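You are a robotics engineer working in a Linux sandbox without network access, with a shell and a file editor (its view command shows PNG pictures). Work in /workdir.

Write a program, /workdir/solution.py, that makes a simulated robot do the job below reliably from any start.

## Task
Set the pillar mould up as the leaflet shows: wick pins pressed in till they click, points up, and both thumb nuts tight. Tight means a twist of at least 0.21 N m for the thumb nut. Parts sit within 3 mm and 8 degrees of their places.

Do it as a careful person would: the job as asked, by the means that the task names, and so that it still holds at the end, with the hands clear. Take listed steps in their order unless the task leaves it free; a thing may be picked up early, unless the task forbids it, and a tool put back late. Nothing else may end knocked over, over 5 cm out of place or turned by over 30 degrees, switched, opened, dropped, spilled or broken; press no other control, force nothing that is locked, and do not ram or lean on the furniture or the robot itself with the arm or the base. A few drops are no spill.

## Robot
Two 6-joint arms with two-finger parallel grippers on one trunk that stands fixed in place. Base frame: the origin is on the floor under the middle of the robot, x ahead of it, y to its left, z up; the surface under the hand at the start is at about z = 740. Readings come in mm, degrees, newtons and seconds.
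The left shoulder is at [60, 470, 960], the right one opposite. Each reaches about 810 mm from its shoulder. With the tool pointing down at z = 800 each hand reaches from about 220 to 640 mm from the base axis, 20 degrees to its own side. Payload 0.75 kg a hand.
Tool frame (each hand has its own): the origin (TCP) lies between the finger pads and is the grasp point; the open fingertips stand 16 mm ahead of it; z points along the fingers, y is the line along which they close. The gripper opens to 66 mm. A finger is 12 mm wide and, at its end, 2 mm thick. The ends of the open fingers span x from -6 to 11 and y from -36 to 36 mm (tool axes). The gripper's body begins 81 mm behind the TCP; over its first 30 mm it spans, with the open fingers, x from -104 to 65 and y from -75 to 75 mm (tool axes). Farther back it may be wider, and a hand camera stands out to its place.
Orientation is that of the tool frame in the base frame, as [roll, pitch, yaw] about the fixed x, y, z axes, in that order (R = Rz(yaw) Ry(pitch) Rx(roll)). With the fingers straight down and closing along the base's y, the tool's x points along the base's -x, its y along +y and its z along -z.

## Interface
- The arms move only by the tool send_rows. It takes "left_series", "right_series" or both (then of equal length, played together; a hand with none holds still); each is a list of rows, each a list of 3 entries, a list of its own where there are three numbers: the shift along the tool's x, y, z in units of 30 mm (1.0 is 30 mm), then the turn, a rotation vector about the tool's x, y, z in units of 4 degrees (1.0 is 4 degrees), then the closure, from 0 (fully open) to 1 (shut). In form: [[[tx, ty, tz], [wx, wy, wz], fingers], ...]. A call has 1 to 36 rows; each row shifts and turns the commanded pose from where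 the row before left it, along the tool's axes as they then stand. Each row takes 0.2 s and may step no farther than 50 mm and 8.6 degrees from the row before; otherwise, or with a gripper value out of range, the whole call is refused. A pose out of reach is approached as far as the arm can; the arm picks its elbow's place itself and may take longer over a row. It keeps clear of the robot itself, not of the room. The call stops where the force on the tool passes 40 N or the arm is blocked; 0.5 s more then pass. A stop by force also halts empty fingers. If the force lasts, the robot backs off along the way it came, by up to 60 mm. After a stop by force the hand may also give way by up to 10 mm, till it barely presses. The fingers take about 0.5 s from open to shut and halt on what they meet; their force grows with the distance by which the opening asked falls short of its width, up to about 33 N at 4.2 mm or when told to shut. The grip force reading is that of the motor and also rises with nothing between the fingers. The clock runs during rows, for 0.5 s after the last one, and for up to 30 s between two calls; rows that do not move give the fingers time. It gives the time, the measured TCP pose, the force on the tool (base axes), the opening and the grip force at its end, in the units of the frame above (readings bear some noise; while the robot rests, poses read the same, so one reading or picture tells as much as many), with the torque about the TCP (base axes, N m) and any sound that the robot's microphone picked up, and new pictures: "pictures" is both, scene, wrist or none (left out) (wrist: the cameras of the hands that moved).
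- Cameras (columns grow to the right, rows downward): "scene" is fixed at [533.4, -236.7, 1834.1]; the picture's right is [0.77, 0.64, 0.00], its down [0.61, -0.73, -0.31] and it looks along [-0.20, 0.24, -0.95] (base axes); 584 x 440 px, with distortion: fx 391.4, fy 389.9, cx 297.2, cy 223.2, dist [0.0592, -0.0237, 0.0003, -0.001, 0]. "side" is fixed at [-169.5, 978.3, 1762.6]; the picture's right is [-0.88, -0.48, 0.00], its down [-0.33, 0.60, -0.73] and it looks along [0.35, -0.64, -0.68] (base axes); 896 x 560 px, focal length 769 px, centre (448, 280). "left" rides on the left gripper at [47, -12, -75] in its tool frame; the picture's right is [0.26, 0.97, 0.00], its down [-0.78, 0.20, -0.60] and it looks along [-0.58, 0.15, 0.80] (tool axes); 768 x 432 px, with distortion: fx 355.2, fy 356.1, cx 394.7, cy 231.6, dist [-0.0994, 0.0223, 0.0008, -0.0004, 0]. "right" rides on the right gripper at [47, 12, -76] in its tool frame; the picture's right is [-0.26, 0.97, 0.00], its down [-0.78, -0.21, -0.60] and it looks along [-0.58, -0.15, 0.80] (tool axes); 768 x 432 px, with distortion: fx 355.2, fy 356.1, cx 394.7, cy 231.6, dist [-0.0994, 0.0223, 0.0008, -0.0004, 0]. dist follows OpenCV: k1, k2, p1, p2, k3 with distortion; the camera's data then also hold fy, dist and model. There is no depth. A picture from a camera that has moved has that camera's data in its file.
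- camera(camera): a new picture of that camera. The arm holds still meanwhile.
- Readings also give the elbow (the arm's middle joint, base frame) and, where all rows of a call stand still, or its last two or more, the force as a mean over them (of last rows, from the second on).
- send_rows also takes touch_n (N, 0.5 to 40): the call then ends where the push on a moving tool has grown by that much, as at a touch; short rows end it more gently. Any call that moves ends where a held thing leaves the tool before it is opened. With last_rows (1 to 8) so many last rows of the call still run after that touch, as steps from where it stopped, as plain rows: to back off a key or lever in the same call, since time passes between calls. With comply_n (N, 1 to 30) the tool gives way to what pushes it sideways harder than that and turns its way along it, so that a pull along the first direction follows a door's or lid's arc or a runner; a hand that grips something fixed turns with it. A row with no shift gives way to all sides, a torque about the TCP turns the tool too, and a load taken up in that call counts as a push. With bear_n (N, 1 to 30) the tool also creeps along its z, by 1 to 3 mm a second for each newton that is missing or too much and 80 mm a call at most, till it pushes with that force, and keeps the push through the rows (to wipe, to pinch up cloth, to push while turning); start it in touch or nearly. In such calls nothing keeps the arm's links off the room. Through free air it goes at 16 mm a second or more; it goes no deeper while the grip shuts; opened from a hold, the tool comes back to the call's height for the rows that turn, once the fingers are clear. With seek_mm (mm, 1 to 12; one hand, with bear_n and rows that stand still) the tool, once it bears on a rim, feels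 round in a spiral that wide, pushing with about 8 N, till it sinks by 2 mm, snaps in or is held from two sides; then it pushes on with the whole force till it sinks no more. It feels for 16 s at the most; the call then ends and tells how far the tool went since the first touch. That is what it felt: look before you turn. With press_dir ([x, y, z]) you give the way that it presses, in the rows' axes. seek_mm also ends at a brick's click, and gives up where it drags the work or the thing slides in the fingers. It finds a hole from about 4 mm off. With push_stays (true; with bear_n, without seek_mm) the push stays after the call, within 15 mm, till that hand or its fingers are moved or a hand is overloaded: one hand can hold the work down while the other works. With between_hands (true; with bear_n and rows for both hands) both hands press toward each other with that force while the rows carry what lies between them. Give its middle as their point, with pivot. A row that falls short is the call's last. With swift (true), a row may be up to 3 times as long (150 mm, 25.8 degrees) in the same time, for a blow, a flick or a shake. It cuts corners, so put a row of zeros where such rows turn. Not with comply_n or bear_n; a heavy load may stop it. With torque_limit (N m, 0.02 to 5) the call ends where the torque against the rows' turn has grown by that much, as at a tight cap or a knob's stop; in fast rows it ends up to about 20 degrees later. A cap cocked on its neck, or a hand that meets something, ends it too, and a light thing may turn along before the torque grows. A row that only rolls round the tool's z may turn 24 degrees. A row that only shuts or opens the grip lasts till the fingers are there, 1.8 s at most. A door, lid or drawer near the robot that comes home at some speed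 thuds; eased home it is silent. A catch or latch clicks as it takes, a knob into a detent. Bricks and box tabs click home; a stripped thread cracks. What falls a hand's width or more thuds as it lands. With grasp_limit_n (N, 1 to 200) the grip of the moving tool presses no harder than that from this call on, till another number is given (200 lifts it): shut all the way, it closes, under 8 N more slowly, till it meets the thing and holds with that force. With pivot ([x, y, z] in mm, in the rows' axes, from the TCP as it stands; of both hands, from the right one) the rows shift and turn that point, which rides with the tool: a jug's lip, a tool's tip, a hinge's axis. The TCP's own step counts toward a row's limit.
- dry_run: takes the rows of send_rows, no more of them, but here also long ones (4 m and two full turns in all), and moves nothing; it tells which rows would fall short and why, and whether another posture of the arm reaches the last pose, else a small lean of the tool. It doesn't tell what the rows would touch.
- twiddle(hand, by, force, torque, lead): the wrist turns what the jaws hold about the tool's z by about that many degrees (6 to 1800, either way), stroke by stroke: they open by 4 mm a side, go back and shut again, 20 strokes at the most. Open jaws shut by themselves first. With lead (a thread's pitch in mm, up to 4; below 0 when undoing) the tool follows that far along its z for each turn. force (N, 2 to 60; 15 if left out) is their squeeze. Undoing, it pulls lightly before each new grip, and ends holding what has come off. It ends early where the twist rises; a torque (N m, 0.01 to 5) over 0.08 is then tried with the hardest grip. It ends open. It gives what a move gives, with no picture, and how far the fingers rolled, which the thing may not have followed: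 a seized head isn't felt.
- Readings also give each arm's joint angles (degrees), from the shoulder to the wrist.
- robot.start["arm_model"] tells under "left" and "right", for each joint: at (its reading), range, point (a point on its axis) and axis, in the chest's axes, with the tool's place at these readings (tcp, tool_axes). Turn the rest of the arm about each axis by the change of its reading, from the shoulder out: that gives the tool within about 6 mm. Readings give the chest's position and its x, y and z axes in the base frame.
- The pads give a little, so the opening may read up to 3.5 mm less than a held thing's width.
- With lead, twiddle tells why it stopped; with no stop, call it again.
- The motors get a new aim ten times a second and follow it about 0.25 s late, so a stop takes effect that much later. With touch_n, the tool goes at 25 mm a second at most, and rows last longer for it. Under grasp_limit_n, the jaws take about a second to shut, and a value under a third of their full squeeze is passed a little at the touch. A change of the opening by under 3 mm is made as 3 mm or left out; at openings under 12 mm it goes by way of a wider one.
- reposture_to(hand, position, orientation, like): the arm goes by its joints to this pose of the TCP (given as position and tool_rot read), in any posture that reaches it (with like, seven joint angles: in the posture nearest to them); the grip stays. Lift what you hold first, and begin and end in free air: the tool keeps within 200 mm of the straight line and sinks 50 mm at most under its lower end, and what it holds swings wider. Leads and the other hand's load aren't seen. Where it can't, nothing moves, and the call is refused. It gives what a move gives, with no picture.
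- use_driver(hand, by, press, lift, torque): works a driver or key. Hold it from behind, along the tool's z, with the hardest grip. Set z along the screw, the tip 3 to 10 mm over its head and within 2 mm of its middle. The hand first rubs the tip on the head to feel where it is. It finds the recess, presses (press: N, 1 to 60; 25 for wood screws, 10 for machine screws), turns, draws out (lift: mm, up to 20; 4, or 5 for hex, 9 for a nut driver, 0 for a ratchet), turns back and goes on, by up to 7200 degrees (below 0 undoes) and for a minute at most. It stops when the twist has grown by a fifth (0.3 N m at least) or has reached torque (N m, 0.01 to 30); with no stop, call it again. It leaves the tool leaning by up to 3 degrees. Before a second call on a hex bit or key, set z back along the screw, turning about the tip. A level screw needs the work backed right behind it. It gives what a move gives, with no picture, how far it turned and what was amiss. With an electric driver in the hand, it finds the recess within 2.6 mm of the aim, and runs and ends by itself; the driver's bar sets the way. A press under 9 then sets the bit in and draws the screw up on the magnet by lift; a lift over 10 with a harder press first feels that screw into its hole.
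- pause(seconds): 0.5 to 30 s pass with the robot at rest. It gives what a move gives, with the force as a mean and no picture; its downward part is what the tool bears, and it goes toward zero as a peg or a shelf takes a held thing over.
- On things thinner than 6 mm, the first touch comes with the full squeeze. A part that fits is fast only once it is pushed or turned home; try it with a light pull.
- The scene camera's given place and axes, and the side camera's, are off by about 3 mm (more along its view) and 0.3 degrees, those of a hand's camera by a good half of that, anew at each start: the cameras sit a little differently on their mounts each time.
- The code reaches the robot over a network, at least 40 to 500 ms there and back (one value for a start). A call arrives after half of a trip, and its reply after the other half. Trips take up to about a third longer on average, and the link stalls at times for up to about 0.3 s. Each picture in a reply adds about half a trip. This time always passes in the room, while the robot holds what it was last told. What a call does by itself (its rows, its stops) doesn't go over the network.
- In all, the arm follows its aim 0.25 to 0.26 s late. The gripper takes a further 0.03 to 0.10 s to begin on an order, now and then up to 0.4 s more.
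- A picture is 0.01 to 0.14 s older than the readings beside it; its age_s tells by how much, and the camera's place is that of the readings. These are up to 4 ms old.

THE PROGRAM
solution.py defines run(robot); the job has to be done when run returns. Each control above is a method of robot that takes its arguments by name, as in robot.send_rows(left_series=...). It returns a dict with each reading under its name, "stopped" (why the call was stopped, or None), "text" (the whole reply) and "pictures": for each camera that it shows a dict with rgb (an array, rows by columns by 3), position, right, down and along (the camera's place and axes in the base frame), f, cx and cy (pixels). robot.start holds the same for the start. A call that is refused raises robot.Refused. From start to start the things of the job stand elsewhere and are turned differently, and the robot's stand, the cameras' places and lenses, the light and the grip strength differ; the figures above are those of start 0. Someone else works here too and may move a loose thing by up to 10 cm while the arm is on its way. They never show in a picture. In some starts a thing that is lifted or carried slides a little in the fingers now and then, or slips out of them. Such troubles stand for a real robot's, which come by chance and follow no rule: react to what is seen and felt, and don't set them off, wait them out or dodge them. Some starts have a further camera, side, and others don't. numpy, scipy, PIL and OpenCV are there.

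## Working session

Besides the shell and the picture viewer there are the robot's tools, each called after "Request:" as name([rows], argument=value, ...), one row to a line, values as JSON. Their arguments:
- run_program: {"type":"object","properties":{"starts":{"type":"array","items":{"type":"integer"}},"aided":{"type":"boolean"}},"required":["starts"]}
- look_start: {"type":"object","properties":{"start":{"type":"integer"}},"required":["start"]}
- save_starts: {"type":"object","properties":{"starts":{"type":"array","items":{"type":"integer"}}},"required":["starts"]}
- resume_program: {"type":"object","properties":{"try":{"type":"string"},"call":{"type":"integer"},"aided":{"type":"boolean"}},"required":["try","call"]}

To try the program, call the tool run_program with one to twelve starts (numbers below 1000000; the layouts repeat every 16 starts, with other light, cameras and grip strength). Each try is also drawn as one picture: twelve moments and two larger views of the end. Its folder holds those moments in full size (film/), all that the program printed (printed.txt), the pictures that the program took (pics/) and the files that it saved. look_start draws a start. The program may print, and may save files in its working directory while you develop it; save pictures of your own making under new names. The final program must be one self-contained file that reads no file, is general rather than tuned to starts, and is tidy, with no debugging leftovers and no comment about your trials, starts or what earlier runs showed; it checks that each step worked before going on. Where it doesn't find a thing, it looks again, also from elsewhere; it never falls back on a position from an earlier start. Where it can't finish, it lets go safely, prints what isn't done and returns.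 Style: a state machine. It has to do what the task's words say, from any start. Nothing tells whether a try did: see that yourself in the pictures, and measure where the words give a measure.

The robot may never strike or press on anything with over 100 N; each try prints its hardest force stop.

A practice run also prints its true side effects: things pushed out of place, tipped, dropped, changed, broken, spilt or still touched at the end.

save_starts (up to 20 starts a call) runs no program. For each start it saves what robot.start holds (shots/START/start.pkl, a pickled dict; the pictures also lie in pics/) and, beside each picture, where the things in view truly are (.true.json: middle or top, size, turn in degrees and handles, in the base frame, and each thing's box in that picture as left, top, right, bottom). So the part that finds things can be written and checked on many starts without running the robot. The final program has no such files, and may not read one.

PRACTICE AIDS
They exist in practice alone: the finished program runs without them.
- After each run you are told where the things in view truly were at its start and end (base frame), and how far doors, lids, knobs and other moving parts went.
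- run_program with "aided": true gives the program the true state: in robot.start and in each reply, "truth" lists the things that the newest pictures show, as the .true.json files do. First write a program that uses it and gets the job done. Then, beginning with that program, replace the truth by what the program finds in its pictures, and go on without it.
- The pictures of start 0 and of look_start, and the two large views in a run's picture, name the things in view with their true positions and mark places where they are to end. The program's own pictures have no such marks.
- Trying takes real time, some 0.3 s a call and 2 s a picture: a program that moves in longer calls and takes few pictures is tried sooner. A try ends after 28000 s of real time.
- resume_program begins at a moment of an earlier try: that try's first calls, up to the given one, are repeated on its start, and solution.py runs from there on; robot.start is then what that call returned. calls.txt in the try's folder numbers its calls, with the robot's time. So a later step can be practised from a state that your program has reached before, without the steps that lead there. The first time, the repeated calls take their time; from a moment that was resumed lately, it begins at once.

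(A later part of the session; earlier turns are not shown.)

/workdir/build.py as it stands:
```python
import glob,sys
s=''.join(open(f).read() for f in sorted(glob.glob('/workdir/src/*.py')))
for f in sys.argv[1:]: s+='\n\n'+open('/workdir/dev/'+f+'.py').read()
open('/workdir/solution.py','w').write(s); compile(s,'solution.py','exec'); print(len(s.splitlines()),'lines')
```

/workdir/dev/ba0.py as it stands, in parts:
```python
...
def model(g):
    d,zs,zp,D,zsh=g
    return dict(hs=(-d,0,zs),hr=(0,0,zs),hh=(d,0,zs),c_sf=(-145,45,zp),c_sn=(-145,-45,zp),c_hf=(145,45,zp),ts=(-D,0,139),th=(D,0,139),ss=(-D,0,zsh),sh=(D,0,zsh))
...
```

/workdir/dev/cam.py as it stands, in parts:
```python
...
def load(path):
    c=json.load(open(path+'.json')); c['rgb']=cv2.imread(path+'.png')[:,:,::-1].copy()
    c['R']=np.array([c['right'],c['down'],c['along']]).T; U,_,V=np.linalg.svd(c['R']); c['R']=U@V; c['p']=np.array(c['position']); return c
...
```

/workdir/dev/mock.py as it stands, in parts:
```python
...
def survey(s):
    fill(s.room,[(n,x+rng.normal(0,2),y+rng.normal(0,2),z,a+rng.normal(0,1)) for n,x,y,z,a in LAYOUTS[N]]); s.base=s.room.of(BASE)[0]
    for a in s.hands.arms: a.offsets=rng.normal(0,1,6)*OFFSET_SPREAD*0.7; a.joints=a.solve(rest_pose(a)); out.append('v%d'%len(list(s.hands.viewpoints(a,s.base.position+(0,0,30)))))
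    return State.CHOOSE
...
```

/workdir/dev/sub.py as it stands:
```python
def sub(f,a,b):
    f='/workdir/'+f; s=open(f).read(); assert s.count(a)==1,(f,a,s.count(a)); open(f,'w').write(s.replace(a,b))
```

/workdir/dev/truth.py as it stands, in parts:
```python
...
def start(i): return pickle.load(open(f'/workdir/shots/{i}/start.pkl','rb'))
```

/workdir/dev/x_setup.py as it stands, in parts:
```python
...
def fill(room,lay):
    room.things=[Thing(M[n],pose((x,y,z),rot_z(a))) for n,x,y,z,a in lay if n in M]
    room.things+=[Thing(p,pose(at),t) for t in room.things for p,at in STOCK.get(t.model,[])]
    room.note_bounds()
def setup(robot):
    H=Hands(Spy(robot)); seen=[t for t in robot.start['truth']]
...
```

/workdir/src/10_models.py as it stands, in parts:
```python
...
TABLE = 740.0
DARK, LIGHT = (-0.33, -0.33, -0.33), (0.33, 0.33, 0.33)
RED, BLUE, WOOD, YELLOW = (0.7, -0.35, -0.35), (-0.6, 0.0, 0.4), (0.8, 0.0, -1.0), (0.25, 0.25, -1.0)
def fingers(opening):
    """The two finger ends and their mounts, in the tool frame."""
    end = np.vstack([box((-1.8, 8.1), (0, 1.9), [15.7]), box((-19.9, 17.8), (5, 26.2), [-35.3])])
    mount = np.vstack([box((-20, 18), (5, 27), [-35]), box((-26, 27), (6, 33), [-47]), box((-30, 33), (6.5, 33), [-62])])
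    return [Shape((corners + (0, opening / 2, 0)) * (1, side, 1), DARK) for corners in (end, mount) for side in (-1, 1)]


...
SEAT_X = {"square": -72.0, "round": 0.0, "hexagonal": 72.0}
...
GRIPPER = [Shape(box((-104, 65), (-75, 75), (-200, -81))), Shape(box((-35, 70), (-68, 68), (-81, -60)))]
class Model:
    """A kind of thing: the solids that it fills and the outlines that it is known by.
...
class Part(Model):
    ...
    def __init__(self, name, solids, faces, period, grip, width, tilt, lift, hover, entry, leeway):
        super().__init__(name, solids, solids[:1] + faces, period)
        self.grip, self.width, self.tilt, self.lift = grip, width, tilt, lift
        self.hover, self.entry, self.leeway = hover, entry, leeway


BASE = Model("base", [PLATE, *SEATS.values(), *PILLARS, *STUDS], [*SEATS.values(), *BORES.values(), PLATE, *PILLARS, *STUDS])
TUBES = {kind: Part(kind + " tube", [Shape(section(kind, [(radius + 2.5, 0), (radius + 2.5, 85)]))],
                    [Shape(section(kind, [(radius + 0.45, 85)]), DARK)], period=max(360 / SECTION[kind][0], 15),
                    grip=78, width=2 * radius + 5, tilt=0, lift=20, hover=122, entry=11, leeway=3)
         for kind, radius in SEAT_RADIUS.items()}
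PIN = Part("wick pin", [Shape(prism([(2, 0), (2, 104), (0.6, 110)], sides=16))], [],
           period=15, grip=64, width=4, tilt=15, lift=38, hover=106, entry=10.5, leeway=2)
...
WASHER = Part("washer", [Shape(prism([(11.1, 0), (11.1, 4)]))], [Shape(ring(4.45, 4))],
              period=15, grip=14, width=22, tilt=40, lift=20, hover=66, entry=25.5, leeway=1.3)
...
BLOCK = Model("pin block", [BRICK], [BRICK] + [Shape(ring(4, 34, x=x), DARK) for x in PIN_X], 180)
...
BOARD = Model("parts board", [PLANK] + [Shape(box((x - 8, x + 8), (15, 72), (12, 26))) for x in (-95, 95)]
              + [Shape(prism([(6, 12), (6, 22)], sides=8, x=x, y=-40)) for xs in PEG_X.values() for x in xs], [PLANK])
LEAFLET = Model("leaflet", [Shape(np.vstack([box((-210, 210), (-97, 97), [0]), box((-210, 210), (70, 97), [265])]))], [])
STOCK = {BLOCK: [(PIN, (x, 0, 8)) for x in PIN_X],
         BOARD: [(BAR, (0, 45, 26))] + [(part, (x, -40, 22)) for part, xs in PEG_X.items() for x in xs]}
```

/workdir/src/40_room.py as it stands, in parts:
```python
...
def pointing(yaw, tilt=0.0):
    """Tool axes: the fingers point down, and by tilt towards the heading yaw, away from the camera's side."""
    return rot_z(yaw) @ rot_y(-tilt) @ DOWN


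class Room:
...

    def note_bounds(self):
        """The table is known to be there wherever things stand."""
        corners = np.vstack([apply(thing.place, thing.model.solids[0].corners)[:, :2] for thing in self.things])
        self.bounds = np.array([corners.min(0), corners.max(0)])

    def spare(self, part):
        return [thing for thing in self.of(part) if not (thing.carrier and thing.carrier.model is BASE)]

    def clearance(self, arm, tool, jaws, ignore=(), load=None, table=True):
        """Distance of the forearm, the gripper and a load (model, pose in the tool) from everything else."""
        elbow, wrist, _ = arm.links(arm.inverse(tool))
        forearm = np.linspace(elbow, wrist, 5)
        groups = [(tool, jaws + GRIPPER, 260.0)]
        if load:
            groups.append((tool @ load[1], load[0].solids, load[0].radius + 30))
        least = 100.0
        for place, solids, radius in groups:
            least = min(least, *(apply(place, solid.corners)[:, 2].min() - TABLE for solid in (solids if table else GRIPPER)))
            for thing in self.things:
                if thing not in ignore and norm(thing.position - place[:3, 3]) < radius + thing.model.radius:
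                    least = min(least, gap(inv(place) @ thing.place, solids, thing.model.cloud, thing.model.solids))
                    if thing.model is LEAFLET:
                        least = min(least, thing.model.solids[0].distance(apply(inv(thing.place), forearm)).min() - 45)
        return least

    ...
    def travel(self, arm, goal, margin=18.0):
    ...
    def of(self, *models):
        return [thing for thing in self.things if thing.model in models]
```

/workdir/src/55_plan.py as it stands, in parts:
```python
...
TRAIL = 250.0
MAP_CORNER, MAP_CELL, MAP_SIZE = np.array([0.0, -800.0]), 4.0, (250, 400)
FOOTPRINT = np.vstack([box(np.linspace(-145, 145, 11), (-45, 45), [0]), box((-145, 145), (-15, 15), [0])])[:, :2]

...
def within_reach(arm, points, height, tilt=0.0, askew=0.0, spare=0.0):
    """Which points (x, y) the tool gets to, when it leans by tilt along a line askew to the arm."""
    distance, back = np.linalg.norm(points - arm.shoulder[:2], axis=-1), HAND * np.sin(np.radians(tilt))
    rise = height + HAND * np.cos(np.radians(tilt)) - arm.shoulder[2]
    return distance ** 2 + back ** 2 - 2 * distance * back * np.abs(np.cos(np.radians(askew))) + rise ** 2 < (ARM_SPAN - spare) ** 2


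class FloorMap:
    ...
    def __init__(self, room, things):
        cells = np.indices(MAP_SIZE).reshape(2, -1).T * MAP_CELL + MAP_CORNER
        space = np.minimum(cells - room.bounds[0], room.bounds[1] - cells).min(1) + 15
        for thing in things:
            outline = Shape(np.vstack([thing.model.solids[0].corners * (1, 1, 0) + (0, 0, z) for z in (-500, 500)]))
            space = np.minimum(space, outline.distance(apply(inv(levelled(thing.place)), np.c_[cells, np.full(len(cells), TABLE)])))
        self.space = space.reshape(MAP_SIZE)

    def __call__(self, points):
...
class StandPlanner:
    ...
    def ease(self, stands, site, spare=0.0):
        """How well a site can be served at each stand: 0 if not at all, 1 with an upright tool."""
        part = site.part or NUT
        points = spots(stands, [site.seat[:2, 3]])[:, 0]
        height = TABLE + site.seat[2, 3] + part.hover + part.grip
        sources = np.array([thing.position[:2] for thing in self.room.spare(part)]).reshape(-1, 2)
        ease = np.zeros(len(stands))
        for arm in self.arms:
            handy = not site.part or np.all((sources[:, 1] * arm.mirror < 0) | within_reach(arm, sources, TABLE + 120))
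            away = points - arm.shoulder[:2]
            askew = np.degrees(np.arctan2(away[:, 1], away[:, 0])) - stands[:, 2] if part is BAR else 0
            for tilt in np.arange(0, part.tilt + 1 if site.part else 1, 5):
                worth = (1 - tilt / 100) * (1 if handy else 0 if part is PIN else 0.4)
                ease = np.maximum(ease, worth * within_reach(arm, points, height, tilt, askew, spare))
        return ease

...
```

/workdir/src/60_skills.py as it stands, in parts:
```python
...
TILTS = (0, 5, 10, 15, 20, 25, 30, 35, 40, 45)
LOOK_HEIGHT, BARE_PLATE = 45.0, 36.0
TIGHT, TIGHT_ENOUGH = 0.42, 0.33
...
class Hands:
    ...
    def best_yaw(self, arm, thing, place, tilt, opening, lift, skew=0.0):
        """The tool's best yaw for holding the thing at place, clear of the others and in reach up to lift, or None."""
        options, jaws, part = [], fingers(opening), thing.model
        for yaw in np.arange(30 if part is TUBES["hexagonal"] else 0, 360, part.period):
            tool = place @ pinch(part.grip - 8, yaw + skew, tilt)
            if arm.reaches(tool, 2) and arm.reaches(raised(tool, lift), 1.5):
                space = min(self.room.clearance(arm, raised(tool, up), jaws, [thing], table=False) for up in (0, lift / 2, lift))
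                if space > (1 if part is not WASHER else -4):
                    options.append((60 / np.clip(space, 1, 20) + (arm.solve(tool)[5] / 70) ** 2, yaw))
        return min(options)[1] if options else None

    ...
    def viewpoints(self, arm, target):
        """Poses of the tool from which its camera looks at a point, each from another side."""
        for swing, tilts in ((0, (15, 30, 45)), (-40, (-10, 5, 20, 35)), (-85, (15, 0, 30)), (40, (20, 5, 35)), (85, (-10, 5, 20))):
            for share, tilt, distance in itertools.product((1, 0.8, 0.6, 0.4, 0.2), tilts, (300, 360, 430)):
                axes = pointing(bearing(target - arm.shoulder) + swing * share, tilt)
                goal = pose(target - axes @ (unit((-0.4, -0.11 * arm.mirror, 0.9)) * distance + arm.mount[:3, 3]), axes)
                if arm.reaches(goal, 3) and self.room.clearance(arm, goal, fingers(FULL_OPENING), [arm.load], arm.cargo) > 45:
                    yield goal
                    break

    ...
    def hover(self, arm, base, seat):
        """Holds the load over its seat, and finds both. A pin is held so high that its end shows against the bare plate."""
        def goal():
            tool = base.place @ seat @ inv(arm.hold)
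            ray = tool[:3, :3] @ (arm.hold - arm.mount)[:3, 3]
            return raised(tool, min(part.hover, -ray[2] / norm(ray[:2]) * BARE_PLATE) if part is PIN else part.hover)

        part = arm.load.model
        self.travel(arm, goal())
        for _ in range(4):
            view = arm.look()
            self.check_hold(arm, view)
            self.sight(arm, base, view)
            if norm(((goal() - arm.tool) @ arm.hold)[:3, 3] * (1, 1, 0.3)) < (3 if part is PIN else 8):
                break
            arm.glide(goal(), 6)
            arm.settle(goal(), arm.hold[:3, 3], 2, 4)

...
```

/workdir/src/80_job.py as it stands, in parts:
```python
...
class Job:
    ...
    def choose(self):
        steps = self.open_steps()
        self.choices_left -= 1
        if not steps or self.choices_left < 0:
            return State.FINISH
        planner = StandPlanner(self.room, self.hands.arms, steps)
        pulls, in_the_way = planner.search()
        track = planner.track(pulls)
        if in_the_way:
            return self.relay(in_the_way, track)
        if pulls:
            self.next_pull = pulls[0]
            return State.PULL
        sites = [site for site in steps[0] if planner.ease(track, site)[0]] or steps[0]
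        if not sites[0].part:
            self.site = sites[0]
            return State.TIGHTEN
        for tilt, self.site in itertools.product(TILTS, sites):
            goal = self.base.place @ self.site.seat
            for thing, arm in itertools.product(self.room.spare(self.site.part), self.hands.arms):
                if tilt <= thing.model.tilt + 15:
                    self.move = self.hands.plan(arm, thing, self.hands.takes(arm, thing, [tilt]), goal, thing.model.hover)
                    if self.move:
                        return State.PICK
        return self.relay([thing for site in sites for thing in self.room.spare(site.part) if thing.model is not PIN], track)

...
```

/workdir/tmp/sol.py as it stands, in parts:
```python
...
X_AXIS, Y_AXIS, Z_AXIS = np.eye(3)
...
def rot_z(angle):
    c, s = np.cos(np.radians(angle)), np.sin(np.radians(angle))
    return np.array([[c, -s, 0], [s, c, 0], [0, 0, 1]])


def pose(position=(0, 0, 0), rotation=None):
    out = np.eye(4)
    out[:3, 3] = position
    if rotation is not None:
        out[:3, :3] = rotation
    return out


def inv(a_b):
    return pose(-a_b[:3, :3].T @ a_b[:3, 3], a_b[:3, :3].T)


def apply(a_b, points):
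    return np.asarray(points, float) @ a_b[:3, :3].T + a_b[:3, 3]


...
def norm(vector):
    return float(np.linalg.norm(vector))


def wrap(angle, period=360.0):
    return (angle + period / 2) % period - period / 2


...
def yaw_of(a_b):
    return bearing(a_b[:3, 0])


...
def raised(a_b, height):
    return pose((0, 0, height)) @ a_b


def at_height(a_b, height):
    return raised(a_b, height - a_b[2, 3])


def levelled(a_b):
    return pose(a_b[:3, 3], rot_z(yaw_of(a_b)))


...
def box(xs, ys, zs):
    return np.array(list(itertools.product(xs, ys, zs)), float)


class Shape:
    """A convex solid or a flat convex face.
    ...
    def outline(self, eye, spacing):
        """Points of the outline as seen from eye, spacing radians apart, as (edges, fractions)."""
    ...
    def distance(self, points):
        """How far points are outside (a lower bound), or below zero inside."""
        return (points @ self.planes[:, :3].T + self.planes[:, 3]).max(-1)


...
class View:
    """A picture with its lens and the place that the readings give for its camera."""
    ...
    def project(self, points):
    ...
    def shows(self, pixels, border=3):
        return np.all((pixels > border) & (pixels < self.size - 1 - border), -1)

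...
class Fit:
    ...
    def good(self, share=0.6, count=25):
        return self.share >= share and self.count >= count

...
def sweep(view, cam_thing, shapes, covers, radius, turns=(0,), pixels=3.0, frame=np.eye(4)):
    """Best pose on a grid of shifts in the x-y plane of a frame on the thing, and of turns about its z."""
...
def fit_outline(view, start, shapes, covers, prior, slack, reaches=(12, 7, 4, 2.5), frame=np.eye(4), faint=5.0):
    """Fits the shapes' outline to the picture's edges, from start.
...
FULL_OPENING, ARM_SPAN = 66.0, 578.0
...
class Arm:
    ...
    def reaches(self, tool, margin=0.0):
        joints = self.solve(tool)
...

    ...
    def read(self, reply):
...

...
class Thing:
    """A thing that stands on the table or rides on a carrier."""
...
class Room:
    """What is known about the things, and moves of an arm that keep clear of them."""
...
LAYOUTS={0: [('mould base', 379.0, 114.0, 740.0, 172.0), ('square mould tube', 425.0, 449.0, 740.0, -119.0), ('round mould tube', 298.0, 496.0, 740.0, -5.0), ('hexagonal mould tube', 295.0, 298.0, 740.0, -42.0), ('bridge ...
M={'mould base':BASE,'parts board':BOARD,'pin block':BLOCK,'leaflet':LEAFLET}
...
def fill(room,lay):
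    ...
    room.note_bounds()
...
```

View /workdir/tmp/a.png

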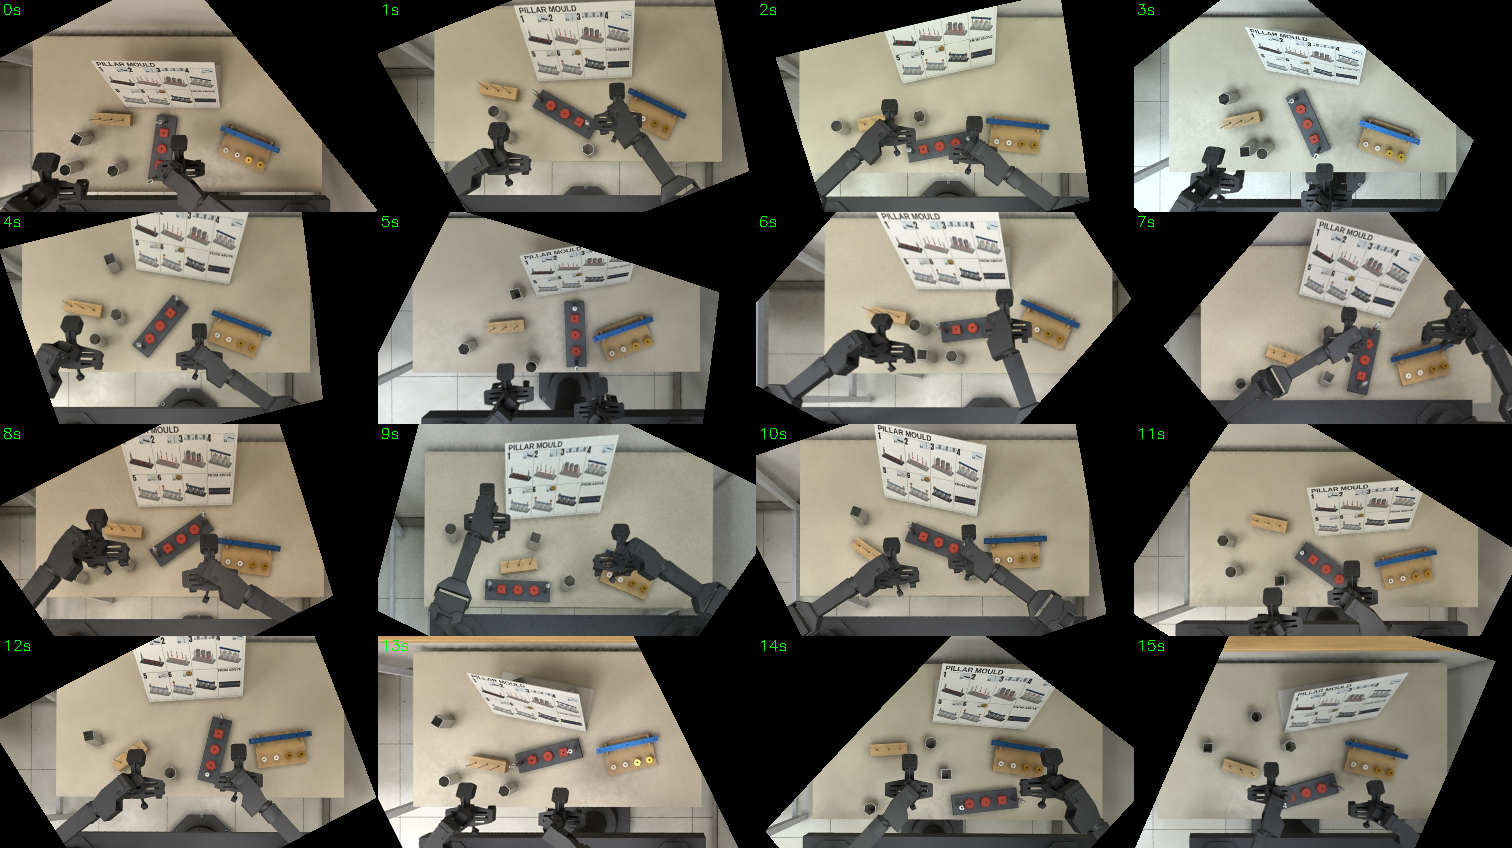

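```bash
cd /workdir/dev && cat > leaf.py <<'EOF'
from lib import *
import json
C=np.array([(-210,-95,2),(210,-95,2),(210,39,265),(-210,39,265)],float)
PAGE=Shape(np.vstack([C,C+(0,1,-0.5)]),(0.1,0.2,0.7))
for n in range(32):
    st=pickle.load(open(f'/workdir/shots/{n}/start.pkl','rb'))
    T=[t for f in glob.glob(f'/workdir/shots/{n}/pics/*.true.json') for t in (lambda j:j if isinstance(j,list) else j['things'])(json.load(open(f))) if 'leaflet' in t['name']]
    if not T or n>15: print(n,list(st['pictures']),end='; '); continue
    t=T[0]; P=pose((*t['centre'][:2],740),rot_z(t['yaw']))
    for c in ('side',):
        v=View(st['pictures'][c]); pr=inv(v.place)@P; f=fit_outline(v,pr,[PAGE],[],pr,(10,10,10,5,1,1),(20,12,7,4,2.5))
        print('\n',n,c,t['size'],'%.2f'%f.share,apply(inv(pr)@f.pose,C)[[0,2]].round().tolist(),end='')
EOF
python3 leaf.py
```

```text
 0 side [420.0, 193.0, 265.0] 0.80 [[-221.0, -115.0, 20.0], [200.0, 41.0, 269.0]]
 1 side [420.0, 193.0, 265.0] 1.00 [[-215.0, -104.0, 21.0], [208.0, 51.0, 268.0]]2 ['scene', 'right', 'left', 'side']; 3 ['scene', 'right', 'left', 'side']; 4 ['scene', 'right', 'left', 'side']; 5 ['scene', 'right', 'left', 'side']; 6 ['scene', 'right', 'left', 'side']; 
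 7 side [420.0, 193.0, 265.0] 1.00 [[-222.0, -114.0, 26.0], [199.0, 40.0, 276.0]]8 ['scene', 'right', 'left', 'side']; 9 ['scene', 'right', 'left', 'side']; 10 ['scene', 'right', 'left', 'side']; 
 11 side [420.0, 193.0, 265.0] 0.52 [[-207.0, -99.0, 1.0], [214.0, 47.0, 256.0]]12 ['scene', 'right', 'left', 'side']; 13 ['scene', 'right', 'left', 'side']; 
 14 side [420.0, 193.0, 265.0] 0.83 [[-206.0, -95.0, 14.0], [214.0, 45.0, 273.0]]
 15 side [420.0, 193.0, 265.0] 0.81 [[-230.0, -108.0, 24.0], [190.0, 49.0, 274.0]]16 ['scene', 'right', 'left', 'side']; 17 ['scene', 'right', 'left', 'side']; 18 ['scene', 'right', 'left', 'side']; 19 ['scene', 'right', 'left', 'side']; 20 ['scene', 'right', 'left', 'side']; 21 ['scene', 'right', 'left', 'side']; 22 ['scene', 'right', 'left', 'side']; 23 ['scene', 'right', 'left', 'side']; 24 ['scene', 'right', 'left', 'side']; 25 ['scene', 'right', 'left', 'side']; 26 ['scene', 'right', 'left', 'side']; 27 ['scene', 'right', 'left', 'side']; 28 ['scene', 'right', 'left', 'side']; 29 ['scene', 'right', 'left', 'side']; 30 ['scene', 'right', 'left', 'side']; 31 ['scene', 'right', 'left', 'side']; 
```

```bash
cd /workdir/dev && python3 - <<'EOF'
from sub import sub
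sub('src/10_models.py','''LEAFLET = Model("leaflet", [Shape(np.vstack([box((-210, 210), (-97, 97), [0]), box((-210, 210), (70, 97), [265])]))], [])''',
'''PAGE = Shape(np.vstack([box((-210, 210), (-99, -98), [6]), box((-210, 210), (47, 48), [265])]), WHITE)
LEAFLET = Model("leaflet", [Shape(np.vstack([box((-210, 210), (-100, 97), [0]), PAGE.corners]))], [PAGE])''')
sub('src/10_models.py','DARK, LIGHT = (-0.33, -0.33, -0.33), (0.33, 0.33, 0.33)','DARK, WHITE = (-0.33, -0.33, -0.33), (0.1, 0.2, 0.7)')
EOF
cat > ../src/45_survey.py <<'EOF'


# ---------------------------------------------------------------- finding things anywhere on the table

MAP_CORNER, MAP_CELL, MAP_SIZE = np.array([100.0, -740.0]), 4.0, (220, 380)
MAP_POINTS = np.moveaxis(np.indices(MAP_SIZE + (1,))[..., 0], 0, -1) * MAP_CELL + (*MAP_CORNER, TABLE)
COLOUR_TESTS = {RED: ((1, -1, 0), 0.35, 0.6), BLUE: ((-1, 0, 1), 0.6, 1.0), WOOD: ((1, 0, -1), 0.12, 0.28),
                YELLOW: ((0, 1, -1), 0.5, 0.75), DARK: ((-0.33, -0.33, -0.33), 0.15, 0.9)}
PATCHES = {BASE: [(DARK, (0, 0, 17), (145, 45))] + [(RED, (x, 0, 28), (18, 18)) for x in SEAT_X.values()],
           BOARD: [(WOOD, (0, -30, 12), (110, 45)), (BLUE, (0, 45, 34), (138, 11))],
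           BLOCK: [(WOOD, (0, 0, z), (80, 25)) for z in (0, 34)],
           **{tube: [(DARK, (0, 0, z), (20, 20)) for z in (10, 85, 85)] for tube in TUBES.values()}}


class Chart:
    """Where some views show which colour, with the known things left out."""

    def __init__(self, views, known):
        self.views, self.shades, self.masks = views, [], []
        for view in views:
            pixels = self.pixels(view, 0)[55:150, 45:345]
            table = np.percentile(view.colours(pixels[view.shows(pixels)]), 60, axis=0)
            self.shades.append(np.log((cv2.GaussianBlur(view.rgb, (0, 0), 0.8) + 5) / (table + 5)).astype(np.float32))
            mask = np.ones(view.rgb.shape[:2], np.uint8)
            for thing in known:
                for solid in thing.model.solids:
                    corners = view.project(apply(inv(view.place) @ thing.place, solid.corners))
                    cv2.fillConvexPoly(mask, cv2.convexHull(corners.round().astype(np.int32)), 0)
            self.masks.append(np.where(cv2.erode(mask, np.ones((7, 7))), 1, np.nan))

    @staticmethod
    def pixels(view, height):
        return view.project(apply(inv(view.place), MAP_POINTS + (0, 0, height))).astype(np.float32)

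    def layer(self, colour, height):
        """For each cell, how surely all views that see it show the colour at that height."""
        weights, low, high = COLOUR_TESTS[colour]
        layers = [cv2.remap(np.clip((shade @ weights - low) / (high - low), 0, 1) * mask, self.pixels(view, height), None,
                            cv2.INTER_LINEAR, borderValue=np.nan) for view, shade, mask in zip(self.views, self.shades, self.masks)]
        return np.nan_to_num(np.fmin.reduce(layers)).astype(np.float32)

    def candidates(self, model, least):
        """Places where the model's coloured patches stand out from what is round them, the plainest first."""
        patches = PATCHES[model]
        layers = [self.layer(colour, middle[2]) for colour, middle, _ in patches]
        line = np.arange(-int(model.radius / MAP_CELL) - 4, int(model.radius / MAP_CELL) + 5) * MAP_CELL
        yaws, scores = np.arange(0, model.period if np.ptp(patches[0][2]) else 1, 3), []
        for yaw in yaws:
            points, score = (box(line, line, [0]) @ rot_z(yaw)).reshape(len(line), len(line), 3), 0
            for layer, (_, middle, half) in zip(layers, patches):
                outside = (np.abs(points - middle)[..., :2] - half).max(-1)
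                inner, outer = outside <= 0, np.abs(outside - 10) <= 5
                score += cv2.filter2D(layer, -1, inner / inner.sum() - outer / outer.sum()) / len(patches)
            scores.append(score)
        best = np.max(scores, 0)
        peaks = np.argwhere((best > least) & (best == cv2.dilate(best, np.ones((15, 15)))))
        return [(best[i, j], pose(MAP_POINTS[i, j], rot_z(yaws[np.argmax([score[i, j] for score in scores])])))
                for i, j in sorted(peaks, key=lambda peak: -best[tuple(peak)])]


def find_leaflet(view):
    """The place of the leaflet, which stands beyond the work with its page towards the robot, or None."""
    guess = inv(view.place) @ pose((750, 0, TABLE), rot_z(-90))
    start = sweep(view, guess, LEAFLET.marks, [], 300, range(-36, 37, 3))
    fit = fit_outline(view, start, LEAFLET.marks, [], start, (10, 10, 5, 2, 0.5, 3))
    return at_height(levelled(view.place @ fit.pose), TABLE) if fit.good(0.5, 60) else None


def table_front(view, nearest):
    """The table's front edge: the first line across the picture that lies before the nearest thing."""
    rows = np.arange(nearest - 5, nearest - 70, -2.0)
    colours = view.colours(view.project(apply(inv(view.place), box(rows, np.arange(-400, 401, 10), [TABLE]))), 0.8)
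    colours = colours.reshape(len(rows), -1, 3)
    change = np.median(np.abs(colours[4:] - colours[:-4]).sum(2), axis=1)
    return rows[2:][np.argmax(np.r_[change > 10, True])]
EOF
python3 - <<'EOF'
from sub import sub
sub('src/55_plan.py','MAP_CORNER, MAP_CELL, MAP_SIZE = np.array([0.0, -800.0]), 4.0, (250, 400)\n','')
sub('src/55_plan.py','''        cells = np.indices(MAP_SIZE).reshape(2, -1).T * MAP_CELL + MAP_CORNER
        space = np.minimum(cells - room.bounds[0], room.bounds[1] - cells).min(1) + 15
''','''        self.space = np.minimum(MAP_POINTS[..., :2] - room.bounds[0], room.bounds[1] - MAP_POINTS[..., :2]).min(2) + 10
''')
sub('src/55_plan.py','''            space = np.minimum(space, outline.distance(apply(inv(levelled(thing.place)), np.c_[cells, np.full(len(cells), TABLE)])))
        self.space = space.reshape(MAP_SIZE)
''','''            self.space = np.minimum(self.space, outline.distance(apply(inv(levelled(thing.place)), MAP_POINTS)))
''')
EOF
cat > surv.py <<'EOF'
from lib import *
def err(P,lay,m):
    L=[l for l in lay if M.get(l[0]) is m or (m in TUBES.values() and 'tube' in l[0])]; l=min(L,key=lambda l:norm(P[:2,3]-l[1:3]))
    return '%3d'%norm(P[:2,3]-l[1:3])+('' if 'tube' in l[0] else '/%2d'%abs(wrap(yaw_of(P)-l[4],180 if m in(BASE,BLOCK) else 360)))
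for a in sys.argv[1:]:
    if a.isdigit(): n=int(a); v=View(pickle.load(open(f'/workdir/shots/{n}/start.pkl','rb'))['pictures']['scene'])
    else: n=int(a.split('start')[1]); v=View(pickle.load(open(a+'/scene.pkl','rb')))
    lay=LAYOUTS[n%16]; t0=time.time(); P=find_leaflet(v); out=['leaf None' if P is None else 'leaf %d,%d,%d'%(*P[:2,3],yaw_of(P))]; known=[Thing(LEAFLET,P)] if P is not None else []
    for m in (BASE,BOARD,BLOCK,TUBES['round']):
        C=Chart([v],known).candidates(m,0.1); k=5 if m in TUBES.values() else 1
        out.append('| '+' '.join('%.2f:%s'%(s,err(p,lay,m)) for s,p in C[:k])+(' (%.2f)'%max([s for s,p in C if norm(p[:2,3]-C[0][1][:2,3])>150]+[0]) if k==1 else ''))
        if C and k==1: known.append(Thing(m,C[0][1])); known+=[Thing(p,pose(at),known[-1]) for p,at in STOCK.get(m,[])]
    room=Room(); fill(room,lay)
    print('%2d'%n,*out,'edge %d/%d'%(table_front(v,room.bounds[0,0]),room.bounds[0,0]),'%.0fs'%(time.time()-t0))
EOF
python3 surv.py $(for i in $(seq 0 15); do echo $i $((i+16)); done)
```

```text
 0 leaf 666,68,-90 | 0.63:  9/ 1 (0.11) | 0.78:  9/ 0 (0.24) | 0.86:  9/ 0 (0.00) | 0.49: 10 0.49:310 0.46:  9 0.46: 11 0.43:358 edge 220/229 6s
16 leaf 654,62,-90 | 0.86:  6/ 1 (0.13) | 0.36:  3/ 0 (0.27) | 0.65: 12/ 0 (0.00) | 0.45:  8 0.41:274 0.41:419 0.39:345 0.35: 83 edge 210/229 6s
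 1 leaf 792,-75,-87 | 0.88:  4/ 0 (0.12) | 0.62:  3/ 1 (0.26) | 0.75:  3/ 2 (0.00) | 0.47:281 0.47:358 0.44:104 0.42:  7 0.41:179 edge 333/342 6s
17 leaf 792,-82,-87 | 0.90:  5/ 0 (0.13) | 0.74:  6/ 1 (0.25) | 0.79:  3/ 2 (0.00) | 0.54:  9 0.44:130 0.40:111 0.40:  2 0.40:229 edge 333/342 8s
 2 leaf 814,5,-77 | 0.74:  6/ 1 (0.13) | 0.71:  5/ 0 (0.12) | 0.50: 37/ 8 (0.00) | 0.54:142 0.52:218 0.52:268 0.50: 89 0.50:  7 edge 311/320 7s
18 leaf 820,-1,-77 | 0.56:  7/ 1 (0.12) | 0.43:  5/ 0 (0.24) | 0.80:  5/ 1 (0.00) | 0.49: 69 0.44:  3 0.41:209 0.41:354 0.36:331 edge 289/320 7s
 3 leaf 800,32,-98 | 0.84:  4/ 0 (0.11) | 0.86:  2/ 1 (0.20) | 0.79: 12/ 0 (0.00) | 0.48:  7 0.42:150 0.41:  5 0.38:417 0.37:362 edge 284/319 7s
19 leaf 803,42,-98 | 0.57:  5/ 0 (0.12) | 0.70:  7/ 1 (0.26) | 0.67:  4/ 0 (0.00) | 0.59:293 0.44:  5 0.43:337 0.42:422 0.41:648 edge 286/319 6s
 4 leaf 855,14,-98 | 0.87:  2/ 0 (0.14) | 0.71:  8/ 1 (0.25) | 0.84:  4/ 0 (0.00) | 0.49:342 0.43:  5 0.41:134 0.39:683 0.38:320 edge 336/393 8s
20 leaf 851,10,-98 | 0.65:  2/ 0 (0.12) | 0.68:  2/ 1 (0.23) | 0.90:  4/ 0 (0.00) | 0.57:  5 0.57:  4 0.50:202 0.45:  2 0.44:185 edge 332/393 7s
 5 leaf 802,-55,-80 | 0.85:  0/ 1 (0.15) | 0.85:  4/ 2 (0.22) | 0.90:  2/ 1 (0.00) | 0.49:  6 0.49:  2 0.42:  2 0.41:117 0.36:209 edge 336/357 8s
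21 leaf 805,-55,-80 | 0.88:  4/ 1 (0.12) | 0.78:  7/ 1 (0.20) | 0.92:  7/ 1 (0.00) | 0.61:  9 0.50:  2 0.49:262 0.48:  6 0.47:110 edge 338/357 8s
 6 leaf 800,-84,-90 | 0.60:  5/ 2 (0.12) | 0.65:  7/ 1 (0.18) | 0.59: 19/ 6 (0.00) | 0.51:318 0.44: 13 0.41:296 0.38: 51 0.38:  6 edge 332/367 7s
22 leaf 806,-83,-89 | 0.82:  7/ 1 (0.14) | 0.74:  7/ 1 (0.23) | 0.84: 11/ 0 (0.00) | 0.47:  4 0.46:  7 0.44: 11 0.43:292 0.39:394 edge 340/367 8s
 7 leaf 716,-116,-104 | 0.78: 13/ 3 (0.12) | 0.62: 16/ 0 (0.20) | 0.73: 19/ 4 (0.00) | 0.45: 21 0.43:119 0.42:110 0.38:369 0.38: 13 edge 202/211 7s
23 leaf 702,-113,-105 | 0.85:  4/ 0 (0.13) | 0.85:  8/ 0 (0.21) | 0.83:  7/ 1 (0.00) | 0.61:  5 0.44:100 0.39:  8 0.38:583 0.36:156 edge 202/211 6s
 8 leaf 779,19,-88 | 0.88: 12/ 1 (0.13) | 0.68: 11/ 1 (0.26) | 0.71: 11/ 1 (0.00) | 0.43:382 0.41:659 0.40: 10 0.39:790 0.33:196 edge 280/333 8s
24 leaf 786,30,-88 | 0.85:  3/ 1 (0.13) | 0.70:  3/ 1 (0.25) | 0.81:  1/ 1 (0.00) | 0.55:321 0.49:  3 0.44:173 0.39:404 0.36:351 edge 286/333 7s
 9 leaf 731,73,-85 | 0.87:  6/ 1 (0.14) | 0.33:  6/ 1 (0.24) | 0.79:  5/ 1 (0.00) | 0.50:146 0.44:139 0.43:319 0.43:236 0.42:  6 edge 235/250 6s
25 leaf 738,83,-85 | 0.65:  5/ 2 (0.11) | 0.71:  8/ 1 (0.19) | 0.84:  9/ 2 (0.00) | 0.53: 93 0.51:  7 0.48: 12 0.45:191 0.43:137 edge 241/250 6s
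10 leaf 771,44,-101 | 0.84:  4/ 0 (0.12) | 0.68:  2/ 0 (0.15) | 0.70: 27/ 1 (0.00) | 0.54:173 0.45:149 0.44:  1 0.41: 67 0.39: 71 edge 286/317 7s
26 leaf 768,45,-101 | 0.84:  6/ 0 (0.12) | 0.69:  2/ 0 (0.21) | 0.92:  5/ 1 (0.00) | 0.52:166 0.49:144 0.47: 96 0.46:  6 0.45: 70 edge 282/317 7s
11 leaf 661,-168,-85 | 0.79:  1/ 1 (0.12) | 0.77:  4/ 0 (0.24) | 0.93:  2/ 0 (0.00) | 0.69:318 0.48:  3 0.46:  5 0.45:  4 0.39: 72 edge 236/277 7s
27 leaf 664,-171,-84 | 0.71:  4/ 1 (0.12) | 0.79:  6/ 0 (0.23) | 0.92:  3/ 0 (0.00) | 0.47:  4 0.45:  1 0.43:  5 0.43: 64 0.40:396 edge 238/277 7s
12 leaf 864,-24,-86 | 0.86:  2/ 1 (0.13) | 0.69:  3/ 1 (0.15) | 0.48:  7/ 2 (0.00) | 0.55:  6 0.47:294 0.45:  3 0.42:366 0.39:235 edge 333/350 7s
28 leaf 868,-26,-86 | 0.71:  2/ 1 (0.12) | 0.69:  3/ 1 (0.24) | 0.78:  2/ 1 (0.00) | 0.51:  4 0.49:289 0.47:595 0.46:  3 0.40: 86 edge 337/350 7s
13 leaf 759,101,-100 | 0.83:  8/ 0 (0.13) | 0.79:  5/ 0 (0.22) | 0.77: 11/ 1 (0.00) | 0.46: 11 0.45:  7 0.44:  8 0.44:234 0.41: 91 edge 290/345 6s
29 leaf 761,113,-101 | 0.83: 12/ 1 (0.14) | 0.77: 15/ 0 (0.22) | 0.95: 12/ 1 (0.00) | 0.47: 14 0.46:133 0.46:  8 0.45:438 0.44:  9 edge 294/345 8s
14 leaf 743,-157,-94 | 0.86:  3/ 0 (0.13) | 0.65:  6/ 0 (0.22) | 0.96:  3/ 1 (0.00) | 0.61:  4 0.55:  8 0.55:104 0.54:  7 0.47:125 edge 230/251 7s
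30 leaf 751,-158,-94 | 0.81:  3/ 0 (0.13) | 0.70:  6/ 0 (0.15) | 0.49: 32/16 (0.00) | 0.49:176 0.48:193 0.40: 12 0.40:148 0.36:244 edge 240/251 6s
15 leaf 749,-11,-80 | 0.61:  3/ 2 (0.12) | 0.72:  6/ 0 (0.20) | 0.89:  8/ 1 (0.00) | 0.64:  4 0.61:  6 0.52:115 0.50:  7 0.42:416 edge 236/269 6s
31 leaf 746,-2,-80 | 0.85:  5/ 2 (0.14) | 0.35: 10/ 0 (0.24) | 0.79:  8/ 1 (0.00) | 0.61:228 0.48:147 0.41:292 0.40: 86 0.40:  6 edge 236/269 6s
```

```bash
cd /workdir/dev && python3 - <<'EOF'
from sub import sub
exec(open('x_layouts.py').read())
L={0:(660,65,-90,212),1:(792,-78,-87,333),2:(817,2,-77,290),3:(801,37,-98,285),4:(853,12,-98,334),5:(803,-55,-80,337),6:(803,-83,-90,336),7:(709,-115,-104,202),8:(782,25,-88,283),9:(735,78,-85,238),10:(770,44,-101,284),11:(662,-170,-85,237),12:(866,-25,-86,335),13:(760,107,-100,292),14:(747,-157,-94,235),15:(748,-6,-80,236)}
for n,l in L.items(): LAYOUTS[n]=[t for t in LAYOUTS[n] if t[0]!='leaflet']+[('leaflet',l[0],l[1],740.0,l[2])]
open('x_layouts.py','w').write('LAYOUTS=%r\nEDGES=%r\n'%(LAYOUTS,{n:l[3] for n,l in L.items()}))
def cut(f,a,b,new):
    f='/workdir/'+f; s=open(f).read(); i=s.index(a); j=s.index(b,i) if b else len(s); open(f,'w').write(s[:i]+new+s[j:])
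open('sub.py','a').write('''def cut(f,a,b,new):
    f='/workdir/'+f; s=open(f).read(); assert s.count(a)==1,(f,a,s.count(a)); i=s.index(a); j=s.index(b,i) if b else len(s); open(f,'w').write(s[:i]+new+s[j:])
''')
cut('src/45_survey.py','def table_front',None,'''def table_bounds(view, things):
    """The part of the table that can be used: from where things stand out to the first line across the picture."""
    def spare(first, last, outward, most):
        steps = np.arange(2, max(most, 12), 2.0)
        points = np.linspace((*first, TABLE), (*last, TABLE), 60) + steps[:, None, None] * outward
        pixels = view.project(apply(inv(view.place), points))
        colours = view.colours(pixels, 0.8)
        change = np.abs(colours[4:] - colours[:-4]).sum(2) + 99 * ~view.shows(pixels[4:])
        return steps[2 + np.argmax(np.r_[np.median(change, axis=1) > 10, True])]

    corners = np.vstack([apply(thing.place, thing.model.solids[0].corners)[:, :2] for thing in things])
    (near, right), (far, left) = corners.min(0), corners.max(0)
    return np.array([(near - spare((near, right), (near, left), -X_AXIS, 65), right - spare((near, right), (far, right), -Y_AXIS, 550 + right)),
                     (far, left + spare((near, left), (far, left), Y_AXIS, 550 - left))])
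''')
cut('src/40_room.py','    def note_bounds','    def spare','')
sub('dev/x_setup.py',"    room.note_bounds()\n","    c=np.vstack([apply(t.place,t.model.solids[0].corners)[:,:2] for t in room.things]); room.bounds=np.array([c.min(0),c.max(0)])\n")
sub('dev/mock.py',"s.base=s.room.of(BASE)[0]\n","s.base=s.room.of(BASE)[0]; s.room.bounds[0]=(EDGES[N],-550); s.room.bounds[1,1]=max(550,s.room.bounds[1,1])\n")
sub('src/60_skills.py',"""                space = min(self.room.clearance(arm, raised(tool, up), jaws, [thing], table=False) for up in (0, lift / 2, lift))
                if space > (1 if part is not WASHER else -4):""","""                space = min(self.room.clearance(arm, raised(tool, up), jaws, [thing])
                            for up in (max(24 - part.grip, 0), lift / 2, lift))
                if space > 1:""")
sub('src/40_room.py',", load=None, table=True):",", load=None):")
sub('src/40_room.py',"for solid in (solids if table else GRIPPER)))","for solid in solids))")
sub('src/10_models.py',"""        self.hover, self.entry, self.leeway = hover, entry, leeway
""",'''        self.highest, self.entry, self.leeway = hover, entry, leeway

    def hover(self, tilt):
        """A pin hovers just so high that the hand's camera sees its end against the bare plate behind the seat."""
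        return min(self.highest, 36 / np.tan(np.radians(max(tilt, 0) + 18.5))) if self is PIN else self.highest
''')
sub('src/55_plan.py',"        height = TABLE + site.seat[2, 3] + part.hover + part.grip\n","        height = TABLE + site.seat[2, 3] + part.grip\n")
sub('src/55_plan.py',"within_reach(arm, points, height, tilt, askew, spare))","within_reach(arm, points, height + part.hover(tilt), tilt, askew, spare))")
sub('src/80_job.py',"goal, thing.model.hover)","goal, thing.model.hover(tilt))")
cut('src/60_skills.py','        """Holds the load over its seat, and','        part = arm.load.model\n        self.travel(arm, goal())','''        """Holds the load over its seat, and finds both."""
        def goal():
            tool = base.place @ seat @ inv(arm.hold)
            return raised(tool, part.hover(-np.degrees(np.arcsin(tool[2, 0]))))

''')
sub('src/60_skills.py',"LOOK_HEIGHT, BARE_PLATE = 45.0, 36.0","LOOK_HEIGHT = 45.0")
sub('src/60_skills.py',"""                if arm.reaches(goal, 3) and self.room.clearance(arm, goal, fingers(FULL_OPENING), [arm.load], arm.cargo) > 45:""",
"""                if (goal[2, 3] > TABLE + 125 and arm.reaches(goal, 3)
                        and self.room.clearance(arm, goal, fingers(FULL_OPENING), [arm.load], arm.cargo) > 45):""")
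EOF
python3 -c "
from lib import *
print(pointing(0,10)[:,0], pointing(0,10)[:,2])"
cat > m.sh <<'EOF'
#!/bin/bash
# m.sh first last : mock runs on two processes
cd /workdir/dev; python3 mock.py $(seq $1 2 $2) > ../tmp/m1.txt 2>&1 & sleep 3; python3 mock.py $(seq $(($1+1)) 2 $2) > ../tmp/m2.txt 2>&1; wait; cat ../tmp/m1.txt ../tmp/m2.txt | grep -v "Not done" | sed 's/ v5 v5//; s/Lpin0 Lpin0 Lpin0/pins/; s/Lsqu0 Lrou0 Lhex0/tubes/' | cut -c1-330
EOF
chmod +x m.sh; ./m.sh 0 15
```

```text
[-0.98  0.   -0.17] [ 0.17  0.   -0.98]
0 18s pins tubes P-122/-60/30 P-122/-105/180 Rbar0 Rwas0 Rwas15 Rnut0 Rnut15 T T OK [345.   9. 129.]
2 16s P-122/0/15 P-122/-30/45 P-122/15/60 pins Lsqu0 Lrou0 Lhex5 P122/-15/165 Rbar0 Rwas0 Rwas25 Rnut0 Rnut25 T T OK [344. -24. -91.]
4 5s P122/-45/75 P-122/-120/120 pins Lrou0 Lhex0 
   !!choose: no way to go on was found 
6 24s Lrou10>600,400 P-122/15/120 P-122/0/225 Lpin0 Lpin0 Lpin5 Lsqu0 Lrou0 Lhex15 P122/-30/195 P122/0/240 Rbar0 Rwas0 Rwas0 Rnut0 Rnut0 T T OK [ 425. -212.  -90.]
8 23s Lhex0>500,460 P-122/0/195 pins tubes P122/-75/225 P122/0/45 Rbar0 Rwas0 Rwas30 Rnut0 Rnut30 T T OK [347.   1. -95.]
10 30s P-122/15/135 P122/-75/120 pins Lsqu0 Lrou0 Lhex30>360,380 Lhex0 P122/45/180 P-122/120/135 Rbar0 Rwas0 Rwas20 Rnut0 Rnut20 T T OK [350. -46. -89.]
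12 52s Lsqu0>400,380 P122/-120/225 P122/-75/135 P122/0/225 P122/60/210 pins tubes Rbar10>400,40 Lbar0 Rwas10>400,40 Lwas0 Rwas10>400,40 Lwas0 Rnut10>400,40 Lnut0 Rnut10>400,40 Lnut0 T T OK [509. 396. 123.]
14 12s P122/-15/60 P122/0/195 pins Lhex0 Lsqu5 Lrou20>440,160 Lrou0 P-122/0/225 Rbar0 Rwas0 Rwas0 Rnut0 Rnut0 T T OK [ 344. -142.   96.]
1 27s Lsqu0>520,400 P122/90/165 P122/15/120 Lpin5 Lpin10 Lpin10 Lsqu0 Lrou0 Lhex30>540,400 Lhex0 P-122/0/210 P-122/-30/210 Rbar0 Rwas0 Rwas0 Rnut0 Rnut0 T T OK [ 421. -221.   75.]
3 47s P-122/-45/45 P122/105/105 pins tubes P122/75/75 P-122/45/75 P122/90/135 P-122/0/135 Rbar0 Rwas0 Rwas35 Rnut0 Rnut35 T T OK [347.  14.  88.]
5 21s Lrou0>580,440 P122/-90/45 P122/-90/225 P-122/-60/60 P122/-15/120 pins Lrou0 Lhex0 Lsqu40>600,440 Lsqu0 P-122/-45/195 Rbar15 Rwas0 Rwas45 Rnut0 Rnut45 T T OK [403.  30.  85.]
7 49s Lsqu0>480,120 P122/-60/45 P-122/-75/135 P122/-120/150 P-122/15/15 P122/30/30 P-122/45/45 P122/-45/45 P122/45/15 P-122/15/45 P-122/0/120 pins Lsqu0 Lrou0 Lhex15 P122/15/165 Rbar0 Rwas0 Rwas0 Rnut0 Rnut0 T T OK [ 310. -117.  -74.]
9 9s pins tubes P122/15/210 Rbar0 Rwas0 Rwas30 Rnut0 Rnut30 T T OK [326.  23. -87.]
11 14s P-122/30/195 Lpin0 Lpin5 Lpin10 tubes P122/30/240 P-122/105/165 Rbar0 Rwas0 Rwas0 Rnut0 Rnut0 T T OK [372. -84. -56.]
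13 19s P122/-75/90 P-122/-105/195 pins Lrou0 Lhex0 Lsqu15 P-122/60/150 P122/120/75 P-122/30/15 P-122/-15/60 Rbar0 Rwas0 Rwas20 Rnut0 Rnut20 T T OK [376. -62.  77.]
15 8s P-122/-15/30 pins Lsqu0 Lhex5 Lrou20>600,360 Lrou0 P122/-30/240 Rbar0 Rwas0 Rwas0 Rnut0 Rnut0 T T OK [ 302. -107.  -92.]
```

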